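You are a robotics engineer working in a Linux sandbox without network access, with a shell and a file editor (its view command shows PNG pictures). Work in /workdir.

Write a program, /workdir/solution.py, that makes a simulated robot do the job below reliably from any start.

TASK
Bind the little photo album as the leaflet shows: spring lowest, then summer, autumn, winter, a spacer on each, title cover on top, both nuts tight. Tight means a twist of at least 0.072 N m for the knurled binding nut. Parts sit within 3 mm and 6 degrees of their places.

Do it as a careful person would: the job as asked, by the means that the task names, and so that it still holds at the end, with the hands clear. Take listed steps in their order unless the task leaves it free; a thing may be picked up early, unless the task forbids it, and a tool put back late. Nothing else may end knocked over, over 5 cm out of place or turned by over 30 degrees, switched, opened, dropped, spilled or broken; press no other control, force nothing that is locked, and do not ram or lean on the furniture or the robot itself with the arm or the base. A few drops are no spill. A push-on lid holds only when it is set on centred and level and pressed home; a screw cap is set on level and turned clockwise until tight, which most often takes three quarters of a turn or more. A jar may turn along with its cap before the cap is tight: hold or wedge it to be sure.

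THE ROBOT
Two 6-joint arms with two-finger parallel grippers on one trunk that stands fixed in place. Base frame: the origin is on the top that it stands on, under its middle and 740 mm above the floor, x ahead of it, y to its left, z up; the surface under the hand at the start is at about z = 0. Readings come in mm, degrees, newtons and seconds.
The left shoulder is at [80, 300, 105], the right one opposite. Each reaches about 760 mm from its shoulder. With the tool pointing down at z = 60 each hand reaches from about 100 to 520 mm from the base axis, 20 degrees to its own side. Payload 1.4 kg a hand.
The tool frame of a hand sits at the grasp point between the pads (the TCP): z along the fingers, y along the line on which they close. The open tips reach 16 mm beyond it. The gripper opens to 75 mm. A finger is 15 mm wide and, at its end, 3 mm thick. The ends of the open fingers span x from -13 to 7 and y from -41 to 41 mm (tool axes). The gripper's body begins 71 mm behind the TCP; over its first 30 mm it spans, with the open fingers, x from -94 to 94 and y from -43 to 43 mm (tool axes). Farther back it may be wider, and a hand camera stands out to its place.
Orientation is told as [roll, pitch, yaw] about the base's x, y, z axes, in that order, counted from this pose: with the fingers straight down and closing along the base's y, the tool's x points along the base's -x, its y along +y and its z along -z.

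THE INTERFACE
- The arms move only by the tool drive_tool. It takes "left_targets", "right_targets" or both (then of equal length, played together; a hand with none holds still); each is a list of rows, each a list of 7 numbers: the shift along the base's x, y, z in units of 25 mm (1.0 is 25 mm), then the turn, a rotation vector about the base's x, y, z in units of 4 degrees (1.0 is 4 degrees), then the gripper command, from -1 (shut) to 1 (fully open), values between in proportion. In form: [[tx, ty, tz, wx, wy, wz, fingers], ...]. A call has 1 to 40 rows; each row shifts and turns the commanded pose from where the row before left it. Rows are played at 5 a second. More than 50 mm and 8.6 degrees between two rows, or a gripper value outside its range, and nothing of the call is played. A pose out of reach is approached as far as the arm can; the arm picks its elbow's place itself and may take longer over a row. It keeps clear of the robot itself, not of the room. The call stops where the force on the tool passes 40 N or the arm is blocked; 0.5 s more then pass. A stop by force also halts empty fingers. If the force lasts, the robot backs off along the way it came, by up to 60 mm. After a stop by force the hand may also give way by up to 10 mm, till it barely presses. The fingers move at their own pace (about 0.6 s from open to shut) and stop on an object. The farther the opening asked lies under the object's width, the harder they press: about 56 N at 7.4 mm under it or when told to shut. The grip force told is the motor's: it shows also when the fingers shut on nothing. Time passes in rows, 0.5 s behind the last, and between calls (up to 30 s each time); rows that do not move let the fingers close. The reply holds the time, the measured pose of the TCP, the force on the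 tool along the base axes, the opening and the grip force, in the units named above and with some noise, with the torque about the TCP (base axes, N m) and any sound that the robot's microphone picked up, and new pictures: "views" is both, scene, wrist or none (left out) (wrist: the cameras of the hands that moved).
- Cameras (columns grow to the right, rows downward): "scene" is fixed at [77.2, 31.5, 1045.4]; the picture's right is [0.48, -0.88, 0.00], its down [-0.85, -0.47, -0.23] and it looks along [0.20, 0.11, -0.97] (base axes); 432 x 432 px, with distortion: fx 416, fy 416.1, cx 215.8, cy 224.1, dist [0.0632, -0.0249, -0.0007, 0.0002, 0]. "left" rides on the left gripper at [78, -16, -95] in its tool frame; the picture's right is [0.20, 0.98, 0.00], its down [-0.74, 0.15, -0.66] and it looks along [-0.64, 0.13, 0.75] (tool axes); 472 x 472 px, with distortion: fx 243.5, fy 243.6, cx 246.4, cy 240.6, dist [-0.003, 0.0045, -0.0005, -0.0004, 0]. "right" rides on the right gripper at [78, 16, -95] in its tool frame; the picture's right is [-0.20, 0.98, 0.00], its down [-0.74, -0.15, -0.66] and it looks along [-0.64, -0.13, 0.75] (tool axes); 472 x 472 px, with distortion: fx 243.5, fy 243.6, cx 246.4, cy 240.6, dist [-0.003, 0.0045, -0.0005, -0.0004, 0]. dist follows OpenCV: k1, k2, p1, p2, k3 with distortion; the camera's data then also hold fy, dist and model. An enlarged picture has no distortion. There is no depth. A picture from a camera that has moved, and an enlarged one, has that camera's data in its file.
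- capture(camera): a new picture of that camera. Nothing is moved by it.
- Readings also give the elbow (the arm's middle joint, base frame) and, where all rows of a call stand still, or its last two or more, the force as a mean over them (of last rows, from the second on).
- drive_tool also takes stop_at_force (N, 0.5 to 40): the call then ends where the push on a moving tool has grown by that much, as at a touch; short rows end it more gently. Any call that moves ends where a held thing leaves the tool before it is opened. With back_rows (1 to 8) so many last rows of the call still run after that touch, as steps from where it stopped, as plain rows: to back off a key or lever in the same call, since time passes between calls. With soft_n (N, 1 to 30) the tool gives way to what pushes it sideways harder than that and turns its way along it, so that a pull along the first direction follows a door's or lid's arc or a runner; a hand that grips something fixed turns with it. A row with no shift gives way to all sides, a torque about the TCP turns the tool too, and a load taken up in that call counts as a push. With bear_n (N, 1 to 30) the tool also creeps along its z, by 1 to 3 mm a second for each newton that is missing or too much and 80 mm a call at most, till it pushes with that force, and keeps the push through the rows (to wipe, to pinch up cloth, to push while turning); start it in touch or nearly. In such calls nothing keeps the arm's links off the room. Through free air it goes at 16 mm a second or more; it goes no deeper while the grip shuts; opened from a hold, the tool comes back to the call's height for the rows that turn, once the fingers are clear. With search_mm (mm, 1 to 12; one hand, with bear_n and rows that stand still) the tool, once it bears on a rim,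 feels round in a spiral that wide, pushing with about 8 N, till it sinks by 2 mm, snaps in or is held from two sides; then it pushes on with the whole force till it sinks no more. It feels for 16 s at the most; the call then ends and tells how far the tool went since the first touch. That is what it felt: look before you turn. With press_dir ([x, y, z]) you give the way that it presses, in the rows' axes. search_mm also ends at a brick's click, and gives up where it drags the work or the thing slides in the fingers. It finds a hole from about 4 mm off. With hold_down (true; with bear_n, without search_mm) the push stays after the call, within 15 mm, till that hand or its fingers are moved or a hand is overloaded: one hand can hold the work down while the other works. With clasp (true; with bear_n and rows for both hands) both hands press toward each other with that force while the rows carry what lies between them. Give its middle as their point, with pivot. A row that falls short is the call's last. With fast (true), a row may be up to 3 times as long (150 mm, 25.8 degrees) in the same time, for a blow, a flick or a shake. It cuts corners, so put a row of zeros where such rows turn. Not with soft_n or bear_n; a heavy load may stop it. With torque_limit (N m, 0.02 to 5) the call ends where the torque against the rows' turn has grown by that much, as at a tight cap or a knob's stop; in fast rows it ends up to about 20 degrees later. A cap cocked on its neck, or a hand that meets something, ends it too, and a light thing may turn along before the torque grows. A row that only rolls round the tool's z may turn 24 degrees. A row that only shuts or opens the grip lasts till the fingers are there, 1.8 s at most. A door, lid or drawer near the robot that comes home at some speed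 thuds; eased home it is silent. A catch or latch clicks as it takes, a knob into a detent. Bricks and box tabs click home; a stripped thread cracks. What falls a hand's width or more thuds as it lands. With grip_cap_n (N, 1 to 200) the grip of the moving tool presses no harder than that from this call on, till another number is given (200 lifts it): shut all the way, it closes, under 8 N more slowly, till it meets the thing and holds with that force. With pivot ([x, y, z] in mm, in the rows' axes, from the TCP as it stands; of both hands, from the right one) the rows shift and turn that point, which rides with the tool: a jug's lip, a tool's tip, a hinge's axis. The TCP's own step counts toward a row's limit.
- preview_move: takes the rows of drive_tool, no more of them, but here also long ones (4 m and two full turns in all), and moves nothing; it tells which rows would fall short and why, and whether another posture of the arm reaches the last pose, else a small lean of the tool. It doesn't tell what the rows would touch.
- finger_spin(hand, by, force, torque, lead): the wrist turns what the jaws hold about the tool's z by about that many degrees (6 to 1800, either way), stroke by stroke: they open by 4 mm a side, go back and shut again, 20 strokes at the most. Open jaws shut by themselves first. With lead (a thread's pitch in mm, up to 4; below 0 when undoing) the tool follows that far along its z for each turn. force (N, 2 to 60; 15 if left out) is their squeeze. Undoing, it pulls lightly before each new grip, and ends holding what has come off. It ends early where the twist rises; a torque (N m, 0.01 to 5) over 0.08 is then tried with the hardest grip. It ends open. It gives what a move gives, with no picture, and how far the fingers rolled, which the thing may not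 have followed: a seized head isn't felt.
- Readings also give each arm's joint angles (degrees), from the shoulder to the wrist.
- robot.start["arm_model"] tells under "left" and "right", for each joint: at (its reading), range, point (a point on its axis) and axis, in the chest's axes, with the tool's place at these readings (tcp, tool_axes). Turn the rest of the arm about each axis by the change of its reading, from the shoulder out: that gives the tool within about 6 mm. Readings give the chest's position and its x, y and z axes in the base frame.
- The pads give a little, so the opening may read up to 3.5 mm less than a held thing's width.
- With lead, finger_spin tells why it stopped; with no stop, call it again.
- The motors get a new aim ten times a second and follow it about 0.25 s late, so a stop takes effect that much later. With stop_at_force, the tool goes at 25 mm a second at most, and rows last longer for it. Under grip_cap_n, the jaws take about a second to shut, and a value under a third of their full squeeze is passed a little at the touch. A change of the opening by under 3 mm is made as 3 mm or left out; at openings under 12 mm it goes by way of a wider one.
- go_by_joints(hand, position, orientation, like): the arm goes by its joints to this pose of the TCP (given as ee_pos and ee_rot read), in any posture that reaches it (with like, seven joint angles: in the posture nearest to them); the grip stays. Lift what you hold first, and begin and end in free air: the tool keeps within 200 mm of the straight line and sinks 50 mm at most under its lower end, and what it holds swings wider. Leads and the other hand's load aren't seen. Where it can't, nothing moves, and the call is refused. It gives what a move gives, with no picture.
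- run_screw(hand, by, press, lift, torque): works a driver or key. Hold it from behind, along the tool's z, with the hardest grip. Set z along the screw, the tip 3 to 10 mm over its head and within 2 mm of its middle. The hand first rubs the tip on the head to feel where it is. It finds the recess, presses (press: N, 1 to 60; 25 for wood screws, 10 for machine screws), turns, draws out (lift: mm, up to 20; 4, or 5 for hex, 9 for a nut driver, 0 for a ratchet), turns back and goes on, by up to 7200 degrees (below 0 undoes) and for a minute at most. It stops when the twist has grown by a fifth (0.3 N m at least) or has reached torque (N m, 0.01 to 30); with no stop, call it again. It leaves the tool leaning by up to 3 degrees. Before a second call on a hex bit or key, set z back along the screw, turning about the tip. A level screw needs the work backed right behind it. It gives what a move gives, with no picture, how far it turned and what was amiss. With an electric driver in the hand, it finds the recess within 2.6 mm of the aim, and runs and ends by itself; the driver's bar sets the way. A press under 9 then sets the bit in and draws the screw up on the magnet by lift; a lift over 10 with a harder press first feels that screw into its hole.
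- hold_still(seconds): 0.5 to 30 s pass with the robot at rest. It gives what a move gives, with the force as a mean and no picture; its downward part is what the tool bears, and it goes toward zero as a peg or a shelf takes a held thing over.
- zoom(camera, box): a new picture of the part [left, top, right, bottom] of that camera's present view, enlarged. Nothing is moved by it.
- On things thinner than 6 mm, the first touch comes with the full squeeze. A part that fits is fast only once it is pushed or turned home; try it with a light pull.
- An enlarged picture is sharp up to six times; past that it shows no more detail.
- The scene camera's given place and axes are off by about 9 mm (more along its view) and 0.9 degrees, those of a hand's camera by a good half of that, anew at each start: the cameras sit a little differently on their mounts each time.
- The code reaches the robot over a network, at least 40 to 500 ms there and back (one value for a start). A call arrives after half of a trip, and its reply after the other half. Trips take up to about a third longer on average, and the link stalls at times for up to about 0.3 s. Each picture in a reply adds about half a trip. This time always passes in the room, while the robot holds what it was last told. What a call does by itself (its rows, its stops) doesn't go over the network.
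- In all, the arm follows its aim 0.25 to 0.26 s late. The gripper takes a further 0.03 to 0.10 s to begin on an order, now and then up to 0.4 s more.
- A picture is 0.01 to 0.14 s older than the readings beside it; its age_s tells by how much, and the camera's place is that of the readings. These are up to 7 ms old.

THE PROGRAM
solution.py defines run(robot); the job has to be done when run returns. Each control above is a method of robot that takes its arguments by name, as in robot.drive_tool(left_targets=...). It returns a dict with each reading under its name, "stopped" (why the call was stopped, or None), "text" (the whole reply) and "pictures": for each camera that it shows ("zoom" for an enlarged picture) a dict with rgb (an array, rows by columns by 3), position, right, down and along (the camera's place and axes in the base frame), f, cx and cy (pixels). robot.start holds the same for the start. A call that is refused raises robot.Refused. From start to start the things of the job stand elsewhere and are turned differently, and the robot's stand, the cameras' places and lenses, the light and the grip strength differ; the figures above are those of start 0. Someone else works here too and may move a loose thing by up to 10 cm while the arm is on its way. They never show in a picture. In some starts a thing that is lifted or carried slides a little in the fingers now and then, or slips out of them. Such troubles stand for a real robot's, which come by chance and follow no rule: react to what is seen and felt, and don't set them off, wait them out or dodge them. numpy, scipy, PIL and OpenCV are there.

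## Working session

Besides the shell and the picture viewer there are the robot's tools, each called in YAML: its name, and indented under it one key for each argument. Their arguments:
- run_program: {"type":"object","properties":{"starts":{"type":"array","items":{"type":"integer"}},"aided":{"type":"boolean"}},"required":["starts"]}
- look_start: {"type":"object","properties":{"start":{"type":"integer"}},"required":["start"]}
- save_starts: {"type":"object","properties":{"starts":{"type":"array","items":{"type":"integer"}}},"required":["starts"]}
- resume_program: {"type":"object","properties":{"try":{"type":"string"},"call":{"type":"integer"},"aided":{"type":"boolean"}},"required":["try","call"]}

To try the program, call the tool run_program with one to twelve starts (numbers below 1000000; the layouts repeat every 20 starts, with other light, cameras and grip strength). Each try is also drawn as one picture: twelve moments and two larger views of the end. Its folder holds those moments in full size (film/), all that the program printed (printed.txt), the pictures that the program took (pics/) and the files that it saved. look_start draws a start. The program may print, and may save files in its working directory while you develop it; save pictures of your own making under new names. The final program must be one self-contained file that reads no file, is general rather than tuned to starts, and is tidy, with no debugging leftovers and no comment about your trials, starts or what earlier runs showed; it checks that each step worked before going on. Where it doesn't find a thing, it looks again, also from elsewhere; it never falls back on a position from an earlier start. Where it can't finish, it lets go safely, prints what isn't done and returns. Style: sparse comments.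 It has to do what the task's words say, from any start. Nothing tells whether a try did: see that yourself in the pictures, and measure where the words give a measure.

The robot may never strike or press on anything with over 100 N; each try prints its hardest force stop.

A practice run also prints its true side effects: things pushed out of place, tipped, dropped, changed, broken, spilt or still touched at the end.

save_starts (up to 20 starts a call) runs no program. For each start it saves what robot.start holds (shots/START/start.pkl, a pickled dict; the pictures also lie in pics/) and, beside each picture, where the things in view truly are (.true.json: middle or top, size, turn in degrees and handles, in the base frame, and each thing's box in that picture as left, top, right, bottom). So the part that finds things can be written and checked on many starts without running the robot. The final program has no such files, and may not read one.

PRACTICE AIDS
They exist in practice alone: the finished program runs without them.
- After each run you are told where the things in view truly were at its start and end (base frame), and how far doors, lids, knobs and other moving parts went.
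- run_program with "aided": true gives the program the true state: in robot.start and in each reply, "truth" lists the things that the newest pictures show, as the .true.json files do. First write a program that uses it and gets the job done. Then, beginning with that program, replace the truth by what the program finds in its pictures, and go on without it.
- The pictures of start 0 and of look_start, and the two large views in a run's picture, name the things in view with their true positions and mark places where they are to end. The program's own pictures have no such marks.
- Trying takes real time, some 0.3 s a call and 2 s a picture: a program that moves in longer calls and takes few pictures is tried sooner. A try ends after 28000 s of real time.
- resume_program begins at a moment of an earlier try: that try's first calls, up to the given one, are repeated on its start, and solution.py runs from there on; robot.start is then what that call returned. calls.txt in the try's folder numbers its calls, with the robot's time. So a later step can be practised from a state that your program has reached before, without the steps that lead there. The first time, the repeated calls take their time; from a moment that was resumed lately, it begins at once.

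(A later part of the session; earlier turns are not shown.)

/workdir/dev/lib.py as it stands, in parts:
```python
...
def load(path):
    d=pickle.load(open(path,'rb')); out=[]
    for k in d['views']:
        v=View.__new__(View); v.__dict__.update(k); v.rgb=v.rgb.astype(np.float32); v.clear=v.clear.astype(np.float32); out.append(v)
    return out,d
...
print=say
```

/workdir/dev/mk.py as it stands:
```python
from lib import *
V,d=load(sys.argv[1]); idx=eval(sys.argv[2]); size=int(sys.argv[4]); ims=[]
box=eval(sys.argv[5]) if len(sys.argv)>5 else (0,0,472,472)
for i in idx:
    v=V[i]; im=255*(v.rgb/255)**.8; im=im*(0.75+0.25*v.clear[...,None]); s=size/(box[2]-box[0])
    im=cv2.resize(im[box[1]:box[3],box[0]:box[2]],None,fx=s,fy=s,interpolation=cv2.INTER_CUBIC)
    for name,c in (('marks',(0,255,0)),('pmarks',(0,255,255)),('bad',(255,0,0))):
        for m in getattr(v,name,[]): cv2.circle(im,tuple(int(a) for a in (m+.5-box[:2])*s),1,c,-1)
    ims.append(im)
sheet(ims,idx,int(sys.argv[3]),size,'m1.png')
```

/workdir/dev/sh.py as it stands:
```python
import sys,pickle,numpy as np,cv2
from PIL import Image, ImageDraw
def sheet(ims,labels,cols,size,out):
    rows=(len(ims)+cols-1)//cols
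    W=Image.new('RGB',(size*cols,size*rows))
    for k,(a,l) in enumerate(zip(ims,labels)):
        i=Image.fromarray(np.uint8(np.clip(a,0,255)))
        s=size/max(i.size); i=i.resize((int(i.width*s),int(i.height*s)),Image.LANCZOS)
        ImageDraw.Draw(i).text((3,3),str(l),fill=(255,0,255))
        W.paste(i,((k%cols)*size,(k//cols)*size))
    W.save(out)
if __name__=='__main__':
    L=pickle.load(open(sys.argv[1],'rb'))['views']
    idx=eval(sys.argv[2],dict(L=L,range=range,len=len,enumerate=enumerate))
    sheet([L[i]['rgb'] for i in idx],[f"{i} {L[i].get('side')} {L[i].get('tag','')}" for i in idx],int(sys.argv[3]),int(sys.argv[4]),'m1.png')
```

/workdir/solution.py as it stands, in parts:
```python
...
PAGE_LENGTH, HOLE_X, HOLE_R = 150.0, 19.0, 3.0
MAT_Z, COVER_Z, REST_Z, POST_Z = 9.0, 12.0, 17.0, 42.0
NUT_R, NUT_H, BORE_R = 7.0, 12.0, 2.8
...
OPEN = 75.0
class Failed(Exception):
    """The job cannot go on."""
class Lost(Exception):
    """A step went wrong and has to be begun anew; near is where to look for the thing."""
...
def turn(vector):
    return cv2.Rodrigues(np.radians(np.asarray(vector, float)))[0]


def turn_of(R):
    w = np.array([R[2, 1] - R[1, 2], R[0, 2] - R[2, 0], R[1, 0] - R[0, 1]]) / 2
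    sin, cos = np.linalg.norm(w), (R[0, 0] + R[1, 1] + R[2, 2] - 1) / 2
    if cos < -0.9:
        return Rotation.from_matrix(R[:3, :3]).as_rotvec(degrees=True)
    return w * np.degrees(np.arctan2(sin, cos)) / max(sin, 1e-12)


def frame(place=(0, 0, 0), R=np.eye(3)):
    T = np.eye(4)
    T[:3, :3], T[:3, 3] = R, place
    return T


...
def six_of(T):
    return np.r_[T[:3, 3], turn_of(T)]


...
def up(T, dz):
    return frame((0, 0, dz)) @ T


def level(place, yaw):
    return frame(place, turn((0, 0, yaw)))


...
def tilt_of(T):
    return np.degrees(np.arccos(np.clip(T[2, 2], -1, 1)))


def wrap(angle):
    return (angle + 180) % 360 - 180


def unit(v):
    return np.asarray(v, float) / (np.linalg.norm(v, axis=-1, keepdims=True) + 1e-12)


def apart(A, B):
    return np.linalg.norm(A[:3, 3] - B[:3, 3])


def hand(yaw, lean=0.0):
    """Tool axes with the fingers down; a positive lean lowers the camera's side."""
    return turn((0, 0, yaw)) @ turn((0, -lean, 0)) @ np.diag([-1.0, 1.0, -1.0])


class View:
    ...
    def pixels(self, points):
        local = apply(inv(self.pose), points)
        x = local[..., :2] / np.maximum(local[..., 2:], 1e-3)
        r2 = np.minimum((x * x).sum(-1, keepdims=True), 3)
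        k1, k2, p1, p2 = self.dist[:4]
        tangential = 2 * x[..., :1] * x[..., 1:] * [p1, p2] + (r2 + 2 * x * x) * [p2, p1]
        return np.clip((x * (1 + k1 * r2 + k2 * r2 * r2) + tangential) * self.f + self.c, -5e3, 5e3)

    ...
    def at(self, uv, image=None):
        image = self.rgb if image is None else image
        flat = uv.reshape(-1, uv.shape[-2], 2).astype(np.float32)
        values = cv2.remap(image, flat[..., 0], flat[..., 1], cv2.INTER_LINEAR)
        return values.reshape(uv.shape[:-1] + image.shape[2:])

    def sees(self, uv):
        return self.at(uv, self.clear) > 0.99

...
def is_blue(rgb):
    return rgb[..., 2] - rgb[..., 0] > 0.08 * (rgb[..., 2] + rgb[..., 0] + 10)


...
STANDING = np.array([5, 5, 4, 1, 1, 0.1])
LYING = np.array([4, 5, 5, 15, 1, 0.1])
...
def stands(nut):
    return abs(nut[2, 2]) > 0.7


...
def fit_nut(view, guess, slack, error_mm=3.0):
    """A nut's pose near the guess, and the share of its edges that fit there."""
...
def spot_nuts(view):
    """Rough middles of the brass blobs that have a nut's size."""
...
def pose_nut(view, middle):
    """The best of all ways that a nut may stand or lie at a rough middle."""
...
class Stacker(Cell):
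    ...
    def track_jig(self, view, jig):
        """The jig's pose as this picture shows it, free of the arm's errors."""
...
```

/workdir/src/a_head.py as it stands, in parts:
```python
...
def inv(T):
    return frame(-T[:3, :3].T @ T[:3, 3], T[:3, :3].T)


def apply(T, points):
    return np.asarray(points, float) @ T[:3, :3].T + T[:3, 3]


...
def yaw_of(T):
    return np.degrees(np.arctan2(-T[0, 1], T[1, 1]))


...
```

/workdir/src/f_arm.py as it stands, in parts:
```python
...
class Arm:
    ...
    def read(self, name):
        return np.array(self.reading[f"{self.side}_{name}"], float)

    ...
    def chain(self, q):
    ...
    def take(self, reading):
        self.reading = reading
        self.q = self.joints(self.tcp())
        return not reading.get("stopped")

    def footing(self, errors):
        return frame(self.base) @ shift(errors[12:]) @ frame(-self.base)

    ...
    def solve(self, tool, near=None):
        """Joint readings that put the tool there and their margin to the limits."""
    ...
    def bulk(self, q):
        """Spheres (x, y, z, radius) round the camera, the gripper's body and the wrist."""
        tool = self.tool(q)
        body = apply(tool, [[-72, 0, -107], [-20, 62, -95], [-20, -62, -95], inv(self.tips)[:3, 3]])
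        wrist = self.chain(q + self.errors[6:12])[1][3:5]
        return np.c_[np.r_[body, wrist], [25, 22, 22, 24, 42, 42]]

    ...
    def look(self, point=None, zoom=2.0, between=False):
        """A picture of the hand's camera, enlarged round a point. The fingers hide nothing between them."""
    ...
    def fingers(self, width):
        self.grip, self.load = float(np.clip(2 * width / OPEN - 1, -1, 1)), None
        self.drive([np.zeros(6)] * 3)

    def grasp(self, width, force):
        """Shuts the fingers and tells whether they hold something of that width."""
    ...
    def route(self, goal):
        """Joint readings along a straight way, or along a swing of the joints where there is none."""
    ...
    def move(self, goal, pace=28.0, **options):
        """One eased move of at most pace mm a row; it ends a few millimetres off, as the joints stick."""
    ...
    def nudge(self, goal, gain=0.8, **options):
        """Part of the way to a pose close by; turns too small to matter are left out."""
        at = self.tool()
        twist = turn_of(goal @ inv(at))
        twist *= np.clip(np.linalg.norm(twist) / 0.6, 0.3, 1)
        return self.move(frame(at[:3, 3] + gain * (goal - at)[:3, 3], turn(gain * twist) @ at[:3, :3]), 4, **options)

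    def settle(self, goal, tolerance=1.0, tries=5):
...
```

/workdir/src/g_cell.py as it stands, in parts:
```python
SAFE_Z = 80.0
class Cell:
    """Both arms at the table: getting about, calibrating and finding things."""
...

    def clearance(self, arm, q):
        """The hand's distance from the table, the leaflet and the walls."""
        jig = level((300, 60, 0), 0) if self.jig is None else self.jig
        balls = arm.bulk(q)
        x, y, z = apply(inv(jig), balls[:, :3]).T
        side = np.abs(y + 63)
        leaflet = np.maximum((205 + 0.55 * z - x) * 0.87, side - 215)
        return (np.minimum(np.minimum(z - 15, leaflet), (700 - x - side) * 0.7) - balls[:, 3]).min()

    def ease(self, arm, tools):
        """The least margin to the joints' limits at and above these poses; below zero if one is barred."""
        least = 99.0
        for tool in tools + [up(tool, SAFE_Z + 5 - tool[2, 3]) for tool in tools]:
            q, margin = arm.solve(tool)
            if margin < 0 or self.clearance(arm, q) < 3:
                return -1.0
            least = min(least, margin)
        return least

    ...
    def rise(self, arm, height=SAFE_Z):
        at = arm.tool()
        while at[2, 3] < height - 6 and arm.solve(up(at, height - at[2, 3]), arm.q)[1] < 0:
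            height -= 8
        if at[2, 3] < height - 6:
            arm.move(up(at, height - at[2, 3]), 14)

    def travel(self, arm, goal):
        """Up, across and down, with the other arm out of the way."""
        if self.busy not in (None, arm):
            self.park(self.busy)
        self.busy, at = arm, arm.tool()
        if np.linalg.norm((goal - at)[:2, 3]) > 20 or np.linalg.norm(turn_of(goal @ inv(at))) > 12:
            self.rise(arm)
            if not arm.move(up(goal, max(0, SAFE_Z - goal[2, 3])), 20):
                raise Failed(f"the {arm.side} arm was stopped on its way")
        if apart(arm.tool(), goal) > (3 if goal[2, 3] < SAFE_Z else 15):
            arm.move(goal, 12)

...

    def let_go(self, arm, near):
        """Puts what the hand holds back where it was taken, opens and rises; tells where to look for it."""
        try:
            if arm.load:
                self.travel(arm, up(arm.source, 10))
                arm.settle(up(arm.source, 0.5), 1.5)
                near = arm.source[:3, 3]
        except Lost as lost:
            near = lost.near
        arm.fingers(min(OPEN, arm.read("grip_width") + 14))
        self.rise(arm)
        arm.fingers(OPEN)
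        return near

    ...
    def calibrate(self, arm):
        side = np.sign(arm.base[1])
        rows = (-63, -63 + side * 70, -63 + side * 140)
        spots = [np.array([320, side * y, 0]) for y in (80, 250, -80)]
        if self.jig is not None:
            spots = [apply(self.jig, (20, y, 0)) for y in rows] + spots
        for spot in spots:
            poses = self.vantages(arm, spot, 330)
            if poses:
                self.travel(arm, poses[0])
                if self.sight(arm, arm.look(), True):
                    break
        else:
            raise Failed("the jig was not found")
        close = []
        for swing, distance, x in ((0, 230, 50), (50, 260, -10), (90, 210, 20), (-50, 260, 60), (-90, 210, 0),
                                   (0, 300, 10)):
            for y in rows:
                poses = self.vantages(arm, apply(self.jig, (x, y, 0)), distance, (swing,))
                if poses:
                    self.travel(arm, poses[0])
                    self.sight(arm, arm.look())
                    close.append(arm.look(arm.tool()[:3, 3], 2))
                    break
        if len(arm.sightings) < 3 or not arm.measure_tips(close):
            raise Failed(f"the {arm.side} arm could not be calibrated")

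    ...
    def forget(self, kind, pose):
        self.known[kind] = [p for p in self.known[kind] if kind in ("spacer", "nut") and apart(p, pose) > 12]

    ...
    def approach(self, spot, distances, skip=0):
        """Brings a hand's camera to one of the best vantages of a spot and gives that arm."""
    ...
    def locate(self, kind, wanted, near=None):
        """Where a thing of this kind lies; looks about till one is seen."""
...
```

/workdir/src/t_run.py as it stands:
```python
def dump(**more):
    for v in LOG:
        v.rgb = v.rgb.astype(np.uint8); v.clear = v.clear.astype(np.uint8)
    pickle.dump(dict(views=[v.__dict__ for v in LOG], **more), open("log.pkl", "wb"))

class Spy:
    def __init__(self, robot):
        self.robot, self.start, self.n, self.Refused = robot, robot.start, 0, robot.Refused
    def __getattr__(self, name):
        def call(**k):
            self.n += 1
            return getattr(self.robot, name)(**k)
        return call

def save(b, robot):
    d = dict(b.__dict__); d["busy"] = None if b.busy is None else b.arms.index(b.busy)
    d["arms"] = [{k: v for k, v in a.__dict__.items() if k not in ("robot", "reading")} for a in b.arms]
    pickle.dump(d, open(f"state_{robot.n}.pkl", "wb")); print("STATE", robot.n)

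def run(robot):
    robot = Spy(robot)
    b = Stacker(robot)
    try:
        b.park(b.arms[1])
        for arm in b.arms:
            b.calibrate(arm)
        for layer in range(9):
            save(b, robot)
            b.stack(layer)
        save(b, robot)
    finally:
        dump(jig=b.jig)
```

View /workdir/dev/m1.png

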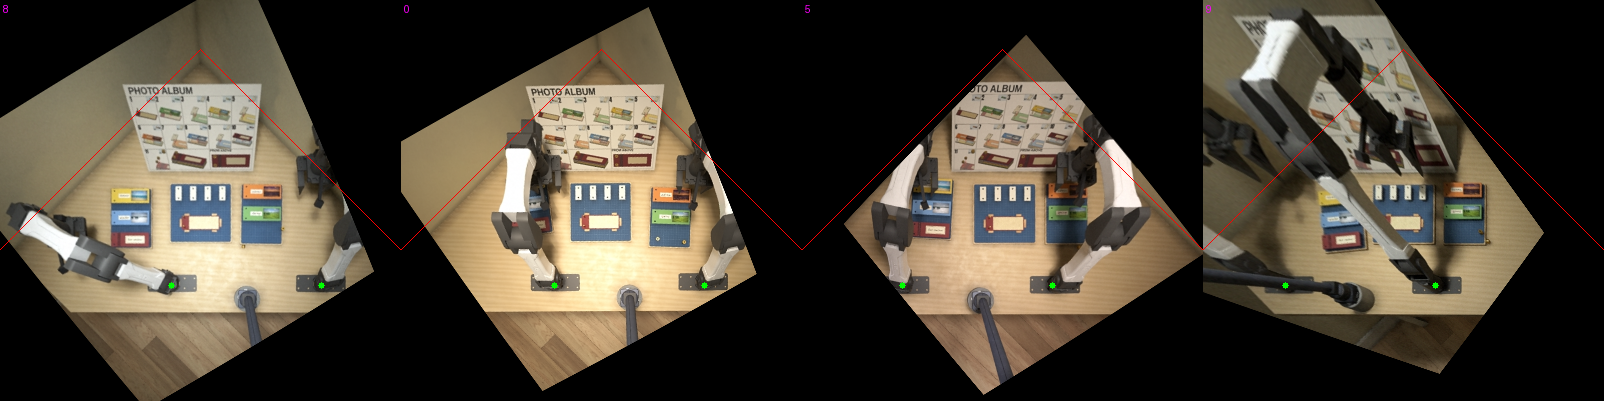

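```bash
cd /workdir/dev; cat > t.py <<'E'
from lib import *
for run in sorted(glob.glob('../runs/01[456]*')):
    s=int(run.split('start')[1]); V,d=load(run+'/log.pkl')
    class R: start=pickle.load(open(f'/workdir/shots/{s}/start.pkl','rb'))
    c=Cell(R); out=[]
    for v in V:
        a=c.arms[v.side=='right']; piv=a.chain(v.q)[1]
        x,y,z=apply(inv(d['jig']),piv[2:5]).T; w=(700-x-np.abs(y+63))*.707
        out.append((w.min().round(),v.n,v.side,w.round(),z.round()))
    print(run[8:],sorted(out,key=lambda o:o[0])[0], round(yaw_of(d['jig']),1))
ims=[]
for s,k in ((8,'right'),(9,'left'),(14,'left'),(0,'right')):
    ims.append(pickle.load(open(f'/workdir/shots/{s}/start.pkl','rb'))['pictures'][k]['rgb'])
for s in (9,14,3,11): ims.append(pickle.load(open(f'/workdir/shots/{s}/start.pkl','rb'))['pictures']['scene']['rgb'])
sheet(ims,range(8),4,380,'m1.png')
E
python3 t.py
```

```text
014_start0 (np.float64(128.0), 76, 'left', array([380., 160., 128.]), array([317., 279., 203.])) -1.8
014_start2 (np.float64(143.0), 71, 'left', array([270., 164., 143.]), array([355., 314., 245.])) 2.3
015_start14 (np.float64(95.0), 15, 'right', array([392., 153.,  95.]), array([322., 313., 255.])) -1.6
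015_start15 (np.float64(200.0), 19, 'right', array([480., 237., 200.]), array([359., 292., 216.])) -0.7
015_start4 (np.float64(203.0), 1, 'right', array([361., 237., 203.]), array([338., 439., 383.])) 0.3
015_start5 (np.float64(220.0), 21, 'right', array([496., 258., 220.]), array([369., 292., 218.])) 0.6
015_start8 (np.float64(192.0), 1, 'right', array([330., 222., 192.]), array([337., 439., 384.])) -3.9
015_start9 (np.float64(225.0), 15, 'right', array([508., 263., 225.]), array([363., 303., 228.])) 2.0
016_start5 (np.float64(106.0), 60, 'left', array([286., 134., 106.]), array([341., 290., 219.])) -2.0
016_start8 (np.float64(123.0), 62, 'left', array([419., 169., 123.]), array([322., 308., 238.])) -1.3
```

View /workdir/dev/m1.png

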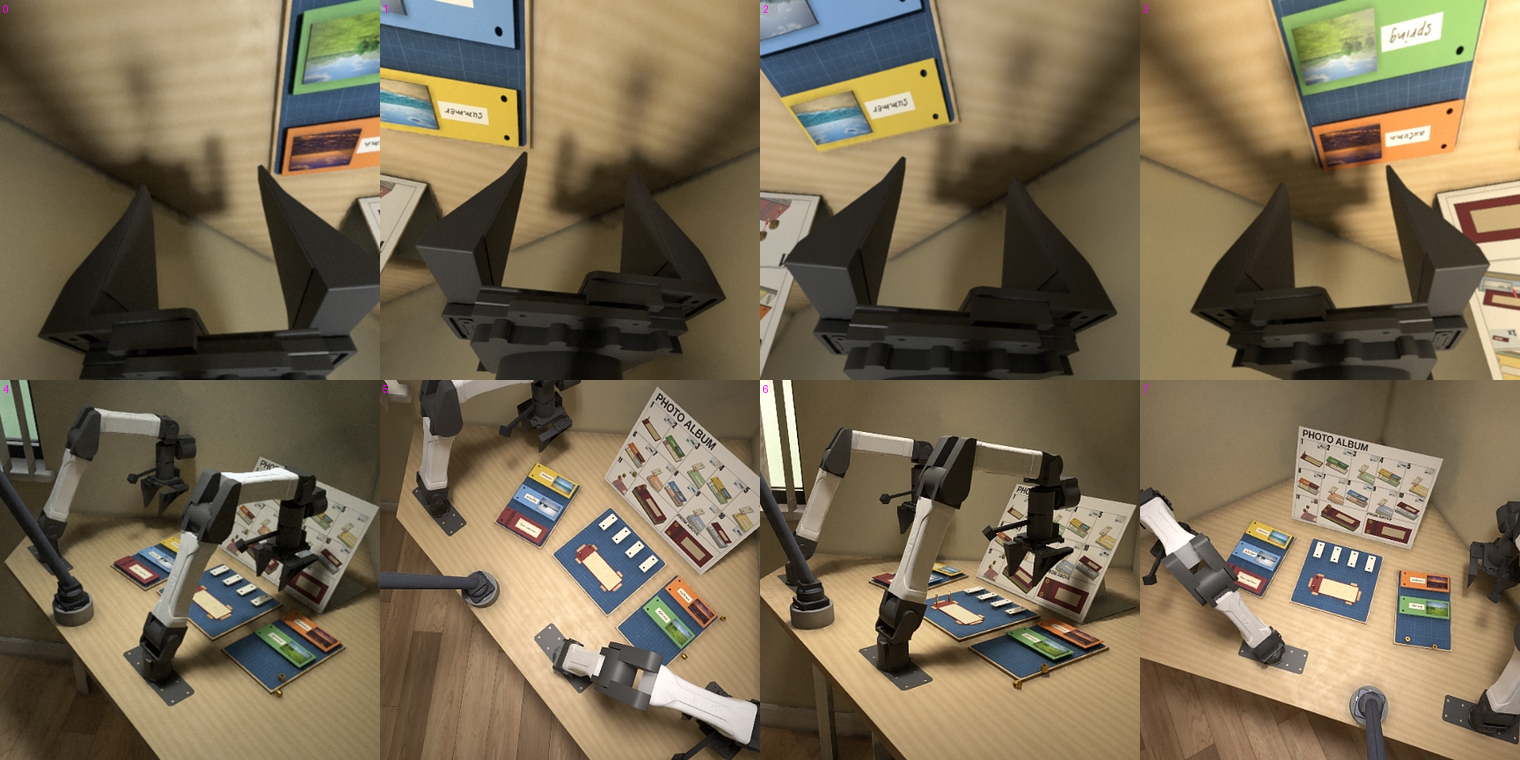

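```bash
cd /workdir && python3 - <<'E'
def sub(p,a,b):
    s=open(p).read(); assert a in s,(p,a); open(p,'w').write(s.replace(a,b))
g='/workdir/src/g_cell.py'
s=open(g).read()
i=s.index('    def clearance'); j=s.index('    def ease')
s=s[:i]+'''    def clearance(self, arm, q):
        """The hand's distance from the table, the album, the leaflet and the walls behind it."""
        balls, least = arm.bulk(q), np.inf
        for jig in [level((300, y, 0), 0) for y in (-110, 250)] if self.jig is None else [self.jig]:
            x, y, z = apply(inv(jig), balls[:, :3]).T
            side = np.abs(y + 63)
            album = np.max([np.abs(x) - 30, side - 78, z - 46], 0)
            leaflet = np.maximum((205 + 0.55 * z - x) * 0.87, side - 215)
            walls = (635 - x - side) * 0.7
            least = min(least, (np.min([z - 15, album, leaflet, walls], 0) - balls[:, 3]).min())
        return least

'''+s[j:]
i=s.index('    def travel'); j=s.index('    def let_go')
s=s[:i]+'''    def cross(self, arm, goal):
        """Goes to a pose in free air, drawing the arm in first if the straight way is tight."""
        gaps = [self.clearance(arm, q) for q in arm.route(goal)]
        stops = [goal]
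        if min(gaps) < min(gaps[0], gaps[-1], 3) - 4:
            print("   detour", np.round(gaps))  #D
            stops = [self.drawn_in(arm, arm.azimuth(pose[:3, 3])) for pose in (arm.tool(), goal)] + stops
        for stop in stops:
            if not arm.move(stop, 20):
                raise Lost(arm.tool())

    def drawn_in(self, arm, azimuth):
        return frame(arm.base + turn((0, 0, azimuth)) @ [210, 0, 150], hand(azimuth, 15))

    def travel(self, arm, goal):
        """Up, across and down, with the other arm out of the way."""
        if self.busy not in (None, arm):
            self.park(self.busy)
        self.busy, at = arm, arm.tool()
        if np.linalg.norm((goal - at)[:2, 3]) > 20 or np.linalg.norm(turn_of(goal @ inv(at))) > 12:
            self.rise(arm)
            self.cross(arm, up(goal, max(0, SAFE_Z - goal[2, 3])))
        if apart(arm.tool(), goal) > (3 if goal[2, 3] < SAFE_Z else 15):
            arm.move(goal, 12)

    def park(self, arm):
        for azimuth in np.sign(arm.base[1]) * np.array([60, 45, 30, 15, 0, -10]):
            pose = self.drawn_in(arm, azimuth)
            q, margin = arm.solve(pose)
            if margin > 2 and self.clearance(arm, q) > 30:
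                break
        self.rise(arm)
        if apart(arm.tool(), pose) > 30:
            self.cross(arm, pose)
        self.busy = None if self.busy is arm else self.busy

'''+s[j:]
s=s.replace('''        else:
            raise Failed("the jig was not found")
        close = []
''','''        else:
            raise Failed("the jig was not found")
        self.park(self.arms[arm is self.arms[0]])
        close = []
''')
open(g,'w').write(s)
sub('/workdir/src/f_arm.py','''wrist = self.chain(q + self.errors[6:12])[1][3:5]''','''wrist = apply(self.footing(self.errors), self.chain(q + self.errors[6:12])[1][3:5])''')
E
cat > src/i_nuts.py <<'E'
NUT_GRIP_N, NUT_OPEN, NUT_DEPTH = 15, 26, 2.5
POSTS = [np.array([x, 0.0, 0.0]) for x in (HOLE_X, -HOLE_X)]
RELAYS = [(-58, -168), (70, -165), (70, -65), (70, 35), (-58, 40)]
NUT_HELD = np.array([1.5, 1.5, 1.5, 3, 3, 0.1])


class Binder(Stacker):
    """Screws the nuts on the posts."""

    def inspect(self, rough):
        """A nut's pose from a close look, and that picture."""
        for skip in (0, 3):
            arm = self.approach(rough[:3, 3], (190, 230, 280), skip)
            view = arm and arm.look(rough[:3, 3], 2.5)
            middles = [m for m in spot_nuts(view) if np.linalg.norm(m - rough[:3, 3]) < 30] if arm else []
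            if not middles:
                raise Lost(rough)
            nut, share = pose_nut(view, min(middles, key=lambda m: np.linalg.norm(m - rough[:3, 3])))
            print("inspect", view.n, view.info, six_of(inv(self.jig) @ nut), round(share, 2), view.alt[:4])  #D
            if share > 0.6:
                return nut, view
        self.not_nuts.append(rough)
        raise Lost(rough)

    def crowding(self, view, nut, tool):
        """How likely a finger is to come down on a board's edge, a block or the other nut."""
        foot = np.array(list(itertools.product(range(-12, 13, 3), (-24, -20, -16, -12, 12, 16, 20, 24), [0])))
        foot = apply(level(tool[:3, 3] * [1, 1, 0] + [0, 0, MAT_Z], yaw_of(tool)), foot)
        uv = view.pixels(foot)[None]
        blue, seen = is_blue(view.at(uv)), view.sees(uv)
        cost = 300 * (blue & seen).mean() if nut[2, 3] < 11 else 15 * (~blue & seen).mean()
        return cost + sum(100 * (np.linalg.norm((foot - other[:3, 3])[:, :2], axis=1).min() < NUT_R)
                          for other in self.known["nut"])

    def over_post(self, arm, post):
        """The upright tool at the post that leaves the wrist most room to turn, and its margin."""
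        place = apply(self.jig, post + [0, 0, POST_Z - 5])
        best = -99.0, None
        for swing in (0, 15, -15, 30, -30):
            tools = [frame(place, hand(arm.azimuth(place) + swing + spin)) for spin in (0, 60, -60)]
            best = max(best, (min(self.ease(arm, tools), 15) - 0.05 * abs(swing), tools[0]), key=lambda b: b[0])
        return best

    def relay_pose(self, arm, screwer, held):
        """The tool's pose that sets the held nut most upright on the mat, and the tilt that remains."""
        options = []
        for (x, y), swing, lean in itertools.product(RELAYS, range(-120, 121, 30), (0, 15, -15, 30, -30, 35, -35)):
            spot = apply(self.jig, (x, y, MAT_Z))
            R = hand(arm.azimuth(spot) + swing, lean)
            tilt = np.arccos(min(1, abs((R @ held[:3, 2])[2])))
            height = NUT_H / 2 * np.cos(tilt) + NUT_R * np.sin(tilt)
            tool = frame(spot + [0, 0, height] - R @ held[:3, 3], R)
            cost = np.degrees(tilt) + 0.1 * abs(lean) + 0.05 * abs(swing) + 0.01 * apart(tool, arm.tool())
            options.append((cost, len(options), tool, np.degrees(tilt), spot))
        for _, _, tool, tilt, spot in sorted(options):
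            upright = frame(spot + [0, 0, 3], hand(screwer.azimuth(spot)))
            if all(np.linalg.norm(other[:3, 3] - spot) > 45 for other in self.known["nut"]) \
                    and self.ease(arm, [tool]) > 5 and self.ease(screwer, [upright]) > 8:
                return tool, tilt
        return None, 90.0

    def plan_nut(self, view, nut, screwer, failed):
        """The arm and grip for a nut, and whether it can go straight to the post."""
        options, axis = [], np.degrees(np.arctan2(nut[1, 2], nut[0, 2]))
        for arm in self.arms:
            yaws = arm.azimuth(nut[:3, 3]) + np.arange(-120, 121, 15) if stands(nut) else axis + np.arange(0, 360, 90)
            for yaw, lean in itertools.product(yaws, (0, 15, -15, 30, -30)):
                tool = frame(nut[:3, 3], hand(yaw, lean)) @ frame((0, 0, NUT_DEPTH))
                direct = stands(nut) and lean == 0 and arm is screwer
                rights = stands(nut) or abs(lean) == 30 and abs(tool[:3, 1] @ nut[:3, 2]) < 0.5
                cost = (0 if direct else 30 if rights else 70) + 0.2 * abs(lean) + self.crowding(view, nut, tool)
                cost += 0.04 * abs(wrap(yaw - arm.azimuth(nut[:3, 3]))) + 8 * (lean < 0) * stands(nut)
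                cost += sum(25 * (apart(tool, f) < 8 and abs(tool[:3, 1] @ f[:3, 1]) > 0.85) for f in failed)
                cost += self.bias(nut, tool)  #D
                options.append((cost, len(options), arm, tool, direct, rights))
        for cost, _, arm, tool, direct, rights in sorted(options):
            if self.ease(arm, [tool, tool @ frame((0, 0, -30))]) > 3:
                relay, tilt = (tool, 0) if direct else self.relay_pose(arm, screwer, inv(tool) @ nut)
                if relay is not None and (tilt < 38 or not rights):
                    print("plan nut", arm.side, round(cost), yaw_of(tool), tilt_of(tool), direct, rights, tilt)  #D
                    return arm, tool, direct
        raise Failed("a nut is out of reach")

    def bias(self, nut, tool): return 0  #D

    def refit_nut(self, arm, nut, slack, error_mm):
        view = arm.look(nut[:3, 3], 3, between=True)
        pose, share = fit_nut(view, view.tool @ inv(arm.planned) @ nut if False else nut, slack, error_mm)
        print("   nut", view.n, getattr(view, "info", None), (pose - nut)[:3, 3], round(tilt_of(pose), 1), round(share, 2))  #D
        return pose, share

    def pick_nut(self, arm, nut, tool):
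        """Takes the nut; gives its pose in the tool's frame."""
        slack, offset = STANDING if stands(nut) else LYING, (tool - nut)[:3, 3]
        arm.grip = 0.5
        self.travel(arm, tool @ frame((0, 0, -30)))
        view = arm.look(nut[:3, 3], 2.5)
        middles = [m for m in spot_nuts(view) if np.linalg.norm(m - nut[:3, 3]) < 20]
        if not middles:
            raise Lost(nut)
        ray = unit(min(middles, key=lambda m: np.linalg.norm(m - nut[:3, 3])) - view.pose[:3, 3])
        fits = [fit_nut(view, frame(place, nut[:3, :3]), slack, 4)
                for place in (nut[:3, 3], view.pose[:3, 3] + ray * apart(view.pose, nut))]
        seen, share = max(fits, key=lambda fit: fit[1])
        print("   nut", view.n, view.info, (seen - nut)[:3, 3], round(share, 2))  #D
        if share < 0.55:
            raise Lost(nut)
        if not stands(nut):
            tool = level((0, 0, 0), wrap(2 * (yaw_of(seen) - yaw_of(nut))) / 2) @ tool
        nut, tool = seen, frame(seen[:3, 3] + offset, tool[:3, :3])
        arm.grip = 2 * NUT_OPEN / OPEN - 1
        arm.settle(tool @ frame((0, 0, -14)), 1.5)
        for k in range(5):
            seen, share = self.refit_nut(arm, nut, slack / 2, 2.5)
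            if share < 0.4:
                raise Lost(nut)
            nut, tool = seen, frame(seen[:3, 3] + offset, tool[:3, :3])
            error = (inv(tool) @ arm.tool())[:3, 3]
            print("   grip error", error, turn_of(inv(tool) @ arm.tool()))  #D
            if (np.abs(error) < np.array([0.9, 1.5, 1.0]) + 0.2 * k).all():
                break
            if np.linalg.norm(error[:2]) > 3.5:
                arm.settle(tool @ frame((0, 0, -14)), 1.5)
            arm.settle(tool, 0.8)
        else:
            raise Lost(nut)
        if not arm.grasp(2 * NUT_R - 0.5, NUT_GRIP_N):
            raise Lost(nut)
        arm.source = arm.tool()
        held = inv(arm.source) @ nut
        held[1, 3] = 0
        arm.move(up(arm.source, 25), 6)
        return self.nut_in_hand(arm, held)

    def nut_in_hand(self, arm, held):
        view = arm.look((arm.tool() @ held)[:3, 3], 4, between=True)
        for error_mm in (1.5, 4):
            pose, share = fit_nut(view, view.tool @ held, NUT_HELD * error_mm / 1.5, error_mm)
            print("   in hand", view.n, getattr(view, "info", None), (inv(view.tool) @ pose)[:3, 2:].T.ravel(), round(share, 2))  #D
            if share > 0.45:
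                return inv(view.tool) @ pose
        raise Lost(view.tool)

    def relay(self, arm, screwer, held):
        """Sets the nut down on the jig's mat; gives its place."""
        tool, _ = self.relay_pose(arm, screwer, held)
        if tool is None:
            raise Lost(arm.tool())
        self.travel(arm, up(tool, 12))
        held = self.nut_in_hand(arm, held)
        axis = abs((tool @ held)[2, 2])
        tool = up(tool, MAT_Z + NUT_H / 2 * axis + NUT_R * np.sqrt(1 - min(axis, 1) ** 2) - (tool @ held)[2, 3])
        arm.settle(up(tool, -0.3), 1.2, 4)
        arm.fingers(NUT_OPEN + 4)
        arm.move(arm.tool() @ frame((0, 0, -30)), 6)
        arm.grip = 1.0
        return frame((tool @ held)[:3, 3] * [1, 1, 0] + [0, 0, MAT_Z + NUT_H / 2])

    def fetch(self, screwer):
        """Gets a nut upright into that hand; gives its pose in the tool's frame."""
        near, rough, failed = None, None, []
        for _ in range(12):
            rough = self.locate("nut", ["nut"], near) if rough is None else rough
            self.forget("nut", rough)
            tool = None
            try:
                nut, view = self.inspect(rough)
                self.forget("nut", nut)
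                arm, tool, direct = self.plan_nut(view, nut, screwer, failed)
                held = self.pick_nut(arm, nut, tool)
                if direct and abs(held[2, 2]) > 0.99:
                    return held
                rough = self.relay(arm, screwer, held)
            except Lost as lost:
                print("LOST nut", lost.near)  #D
                failed += [] if tool is None else [tool]
                near, rough = self.let_go(self.busy, lost.near), None
        raise Failed("no nut could be taken")

    def set_on(self, arm, held, post, tool):
        """Brings the bore over the post and lowers the nut till it rests there."""
        jig, end = self.jig, np.array([0, 0, np.copysign(NUT_H / 2, held[2, 2])])

        def goal(z):
            return frame(apply(jig, post + [0, 0, z]) - tool[:3, :3] @ apply(held, end), tool[:3, :3])

        self.travel(arm, goal(POST_Z + 14))
        for k in range(9):
            held, view = self.nut_in_hand(arm, held), arm.look()
            jig = self.track_jig(view, jig)
            offset = apply(inv(jig) @ view.tool @ held, end) - post - [0, 0, POST_Z]
            print("   offset", offset, arm.read("force"), round(180 - tilt_of(view.tool), 1))  #D
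            arm.look(apply(jig, post + [0, 0, POST_Z]), 3, True).jig = jig  #D
            if offset[2] > 6 or np.linalg.norm(offset[:2]) > 2:
                arm.settle(goal(POST_Z + 3), 1.0, 3)
            elif k >= 6 or offset[2] < -2: break
            else:
                arm.nudge(goal(POST_Z + min(offset[2], 1.5) - 2.5), 1)
        return held, jig
E
python3 - <<'E'
p='/workdir/src/i_nuts.py'; s=open(p).read()
s=s.replace("view.tool @ inv(arm.planned) @ nut if False else nut","nut"); open(p,'w').write(s)
p='/workdir/src/t_run.py'; s=open(p).read()
open('/workdir/src/t_dev.py','w').write(s[:s.index('def run(robot)')]+'''
def restore(robot, path, start):
    class R: pass
    R.start = pickle.load(open(f"/workdir/shots/{start % 20}/start.pkl", "rb"))
    b = Binder(R); d = pickle.load(open(path, "rb"))
    for a, k in zip(b.arms, d.pop("arms")):
        a.__dict__.update(k); a.robot = robot; a.take(robot.start)
    d["busy"] = None if d["busy"] is None else b.arms[d["busy"]]
    b.__dict__.update(d); robot.n = int(path.split("_")[-1][:-4])
    return b
''')
E
cat > src/x_nut.py <<'E'
def run(robot):
    robot = Spy(robot)
    b = restore(robot, "/workdir/runs/016_start8/state_433.pkl", 8)
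    try:
        post = POSTS[0]
        (m, tool), arm = max(((b.over_post(a, post), a) for a in b.arms), key=lambda o: o[0][0])
        print("screwer", arm.side, m, yaw_of(tool))
        held = b.fetch(arm)
        save(b, robot)
        held, jig = b.set_on(arm, held, post, tool)
        b.held, b.seen = held, jig
        save(b, robot)
        for k in range(2):
            r = robot.finger_spin(hand=arm.side, by=360, force=15, torque=0.11, lead=0.8)
            arm.take(r); arm.grip = -0.4; print(r["text"], {k: v for k, v in r.items() if not k.startswith(("left", "right", "text", "chest"))})
            v = arm.look(); jig = b.track_jig(v, jig)
            nut, share = b.refit_nut(arm, jig @ frame(post + [0, 0, POST_Z + 4]), STANDING / 2, 4)
            print(six_of(inv(jig) @ nut), six_of(inv(jig) @ arm.tool()))
    finally:
        dump(jig=b.jig)
E
cat > build.sh <<'E'
#!/bin/bash
cd /workdir/src
python3 - "$@" <<'P'
import sys,glob
files=sorted(glob.glob('[a-i]_*.py'))+sys.argv[1:]
open('../solution.py','w').write('\n\n\n'.join(open(f).read().strip('\n') for f in files)+'\n')
P
python3 -m py_compile ../solution.py
E
./build.sh t_dev.py x_nut.py
```

```text
(no output)
```

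resume_program:
  try: "016_start8"
  call: 433

```text
start 8: the program crashed; ended at 894 s after 122 calls; force stops 0; side effects: none; picture: runs/017_start8/film.png
truly, at the start (base frame, mm): green album page middle [337.0, -60.0, 20.0], turned -91.0 degrees; spacer strip middle [417.0, 271.0, 19.0], turned -90.0 degrees; yellow album page middle [408.0, 463.0, 20.0], turned -90.0 degrees; spacer strip middle [417.0, 213.0, 19.0], turned -90.0 degrees; orange album page middle [424.0, -61.0, 20.0], turned -91.0 degrees; spacer strip middle [417.0, 155.0, 19.0], turned -90.0 degrees; blue album page middle [321.0, 464.0, 20.0], turned -90.0 degrees; spacer strip middle [417.0, 97.0, 19.0], turned -90.0 degrees; title cover middle [234.0, 464.0, 19.0], turned -90.0 degrees; knurled binding nut middle [277.0, -144.0, 15.0], turned -23.0 degrees; knurled binding nut middle [208.0, 12.0, 6.0], turned 87.0 degrees; blue craft board middle [337.0, -60.0, 9.0], turned -91.0 degrees; blue craft board middle [321.0, 464.0, 9.0], turned -90.0 degrees; blue craft board middle [342.0, 184.0, 9.0], turned -90.0 degrees; back cover middle [302.0, 184.0, 26.0], turned -90.0 degrees
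truly, at the end (base frame, mm): green album page middle [302.0, 183.0, 14.0], turned -90.0 degrees; spacer strip middle [303.0, 246.0, 15.0], turned -90.0 degrees; yellow album page middle [303.0, 183.0, 19.0], turned -90.0 degrees; spacer strip middle [303.0, 246.0, 20.0], turned -90.0 degrees; orange album page middle [303.0, 184.0, 24.0], turned -90.0 degrees; spacer strip middle [303.0, 246.0, 25.0], turned -90.0 degrees; blue album page middle [303.0, 183.0, 29.0], turned -90.0 degrees; spacer strip middle [302.0, 247.0, 30.0], turned -91.0 degrees; title cover middle [303.0, 184.0, 33.0], turned -90.0 degrees; knurled binding nut middle [277.0, -144.0, 15.0], turned -23.0 degrees; knurled binding nut middle [244.0, 78.0, 15.0], turned -76.0 degrees; back cover middle [302.0, 183.0, 26.0], turned -90.0 degrees; blue craft board middle [342.0, 184.0, 9.0], turned -90.0 degrees; blue craft board middle [337.0, -60.0, 9.0], turned -91.0 degrees; leaflet middle [607.0, 184.0, 133.0], turned -90.0 degrees; blue craft board middle [321.0, 464.0, 9.0], turned -90.0 degrees
Traceback (most recent call last):
  File "solution.py", line 1442, in run
    held = b.fetch(arm)
  File "solution.py", line 1380, in fetch
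    raise Failed("no nut could be taken")
<run_path>.Failed: no nut could be taken
```

```bash
cd /workdir; grep -v settle runs/017_start8/trace.txt | head -60 | cut -c1-190
```

```text
screwer left 15.0 -12.206833882606462
   nuts 0 [array([ -23., -392.]), array([ -96., -246.])]
inspect 1 [(44, 52), (0, 0), (0, 0)] [ -95.77 -237.27    5.06    2.6    90.04   -2.66] 0.86 [(0.9, 175), (0.86, 175), (0.6, 84), (0.58, 175)]
plan nut left 55 -4.659382739020193 150.0 False True 24.93414482547025
   nut 2 [(37, 53), (11, 20), (15, 17)] [1.56 0.67 1.48] 0.67
   nut 3 [(31, 52), (11, 20), (13, 16)] [ 1.25  0.59 -0.09] 89.8 0.6
   grip error [  1.68   0.32 -15.32] [-0.54 -0.16  0.08]
   nut 4 [(33, 52), (14, 20), (13, 16)] [-0.02  0.28 -0.09] 89.7 0.67
   grip error [-0.87 -0.9  -1.24] [ 0.2  -0.05  0.07]
   nut 5 [(31, 52), (15, 20), (8, 16)] [-2.8  -0.16  0.81] 89.7 0.64
   grip error [-2.52 -0.58  1.43] [ 0.29 -0.24 -0.25]
   nut 6 [(33, 52), (12, 20), (13, 16)] [ 0.63 -0.14 -1.04] 89.5 0.64
   grip error [-1.71 -0.87 -0.24] [ 0.08 -0.57 -0.33]
   nut 7 [(32, 52), (13, 20), (13, 16)] [-0.1  0.1 -0.4] 89.5 0.65
   grip error [-1.39 -0.74 -0.25] [ 0.23 -0.39  0.02]
   width 12.5 17.5
   in hand 8 [(22, 52), (9, 20), (11, 16)] [-0.88 -0.02  0.48 -2.94  0.2  -2.76] 0.46
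   in hand 9 [(28, 52), (18, 20), (10, 16)] [-0.87 -0.03  0.49 -3.81  0.45 -1.43] 0.67
LOST nut [240.85  76.88  15.  ]
   nuts 11 [array([ -58., -172.])]
LOST nut [240.95  73.45  12.  ]
   nuts 13 [array([ -57., -172.])]
LOST nut [241.13  73.25  12.  ]
   nuts 15 []
   nuts 16 [array([ -23., -399.]), array([ -57., -172.])]
LOST nut [241.13  73.25  12.  ]
   nuts 18 []
   nuts 19 [array([ -57., -171.])]
LOST nut [241.94  73.71  12.  ]
   nuts 21 [array([ -57., -173.])]
LOST nut [241.53  72.4   12.  ]
   nuts 23 [array([ -58., -171.])]
LOST nut [240.79  73.66  12.  ]
   nuts 25 [array([ -59., -174.])]
LOST nut [239.56  71.03  12.  ]
   nuts 27 [array([ -57., -172.])]
LOST nut [241.12  73.1   12.  ]
   nuts 29 []
   nuts 30 [array([ -58., -171.])]
LOST nut [241.07  74.    12.  ]
   nuts 32 []
   nuts 33 [array([ -23., -399.]), array([ -56., -171.])]
LOST nut [242.61  73.52  12.  ]
```

```bash
cd /workdir/dev && python3 mk.py ../runs/017_start8/log.pkl "[2,4,5,8,9,10,11,15]" 4 400
```

```text
(no output)
```

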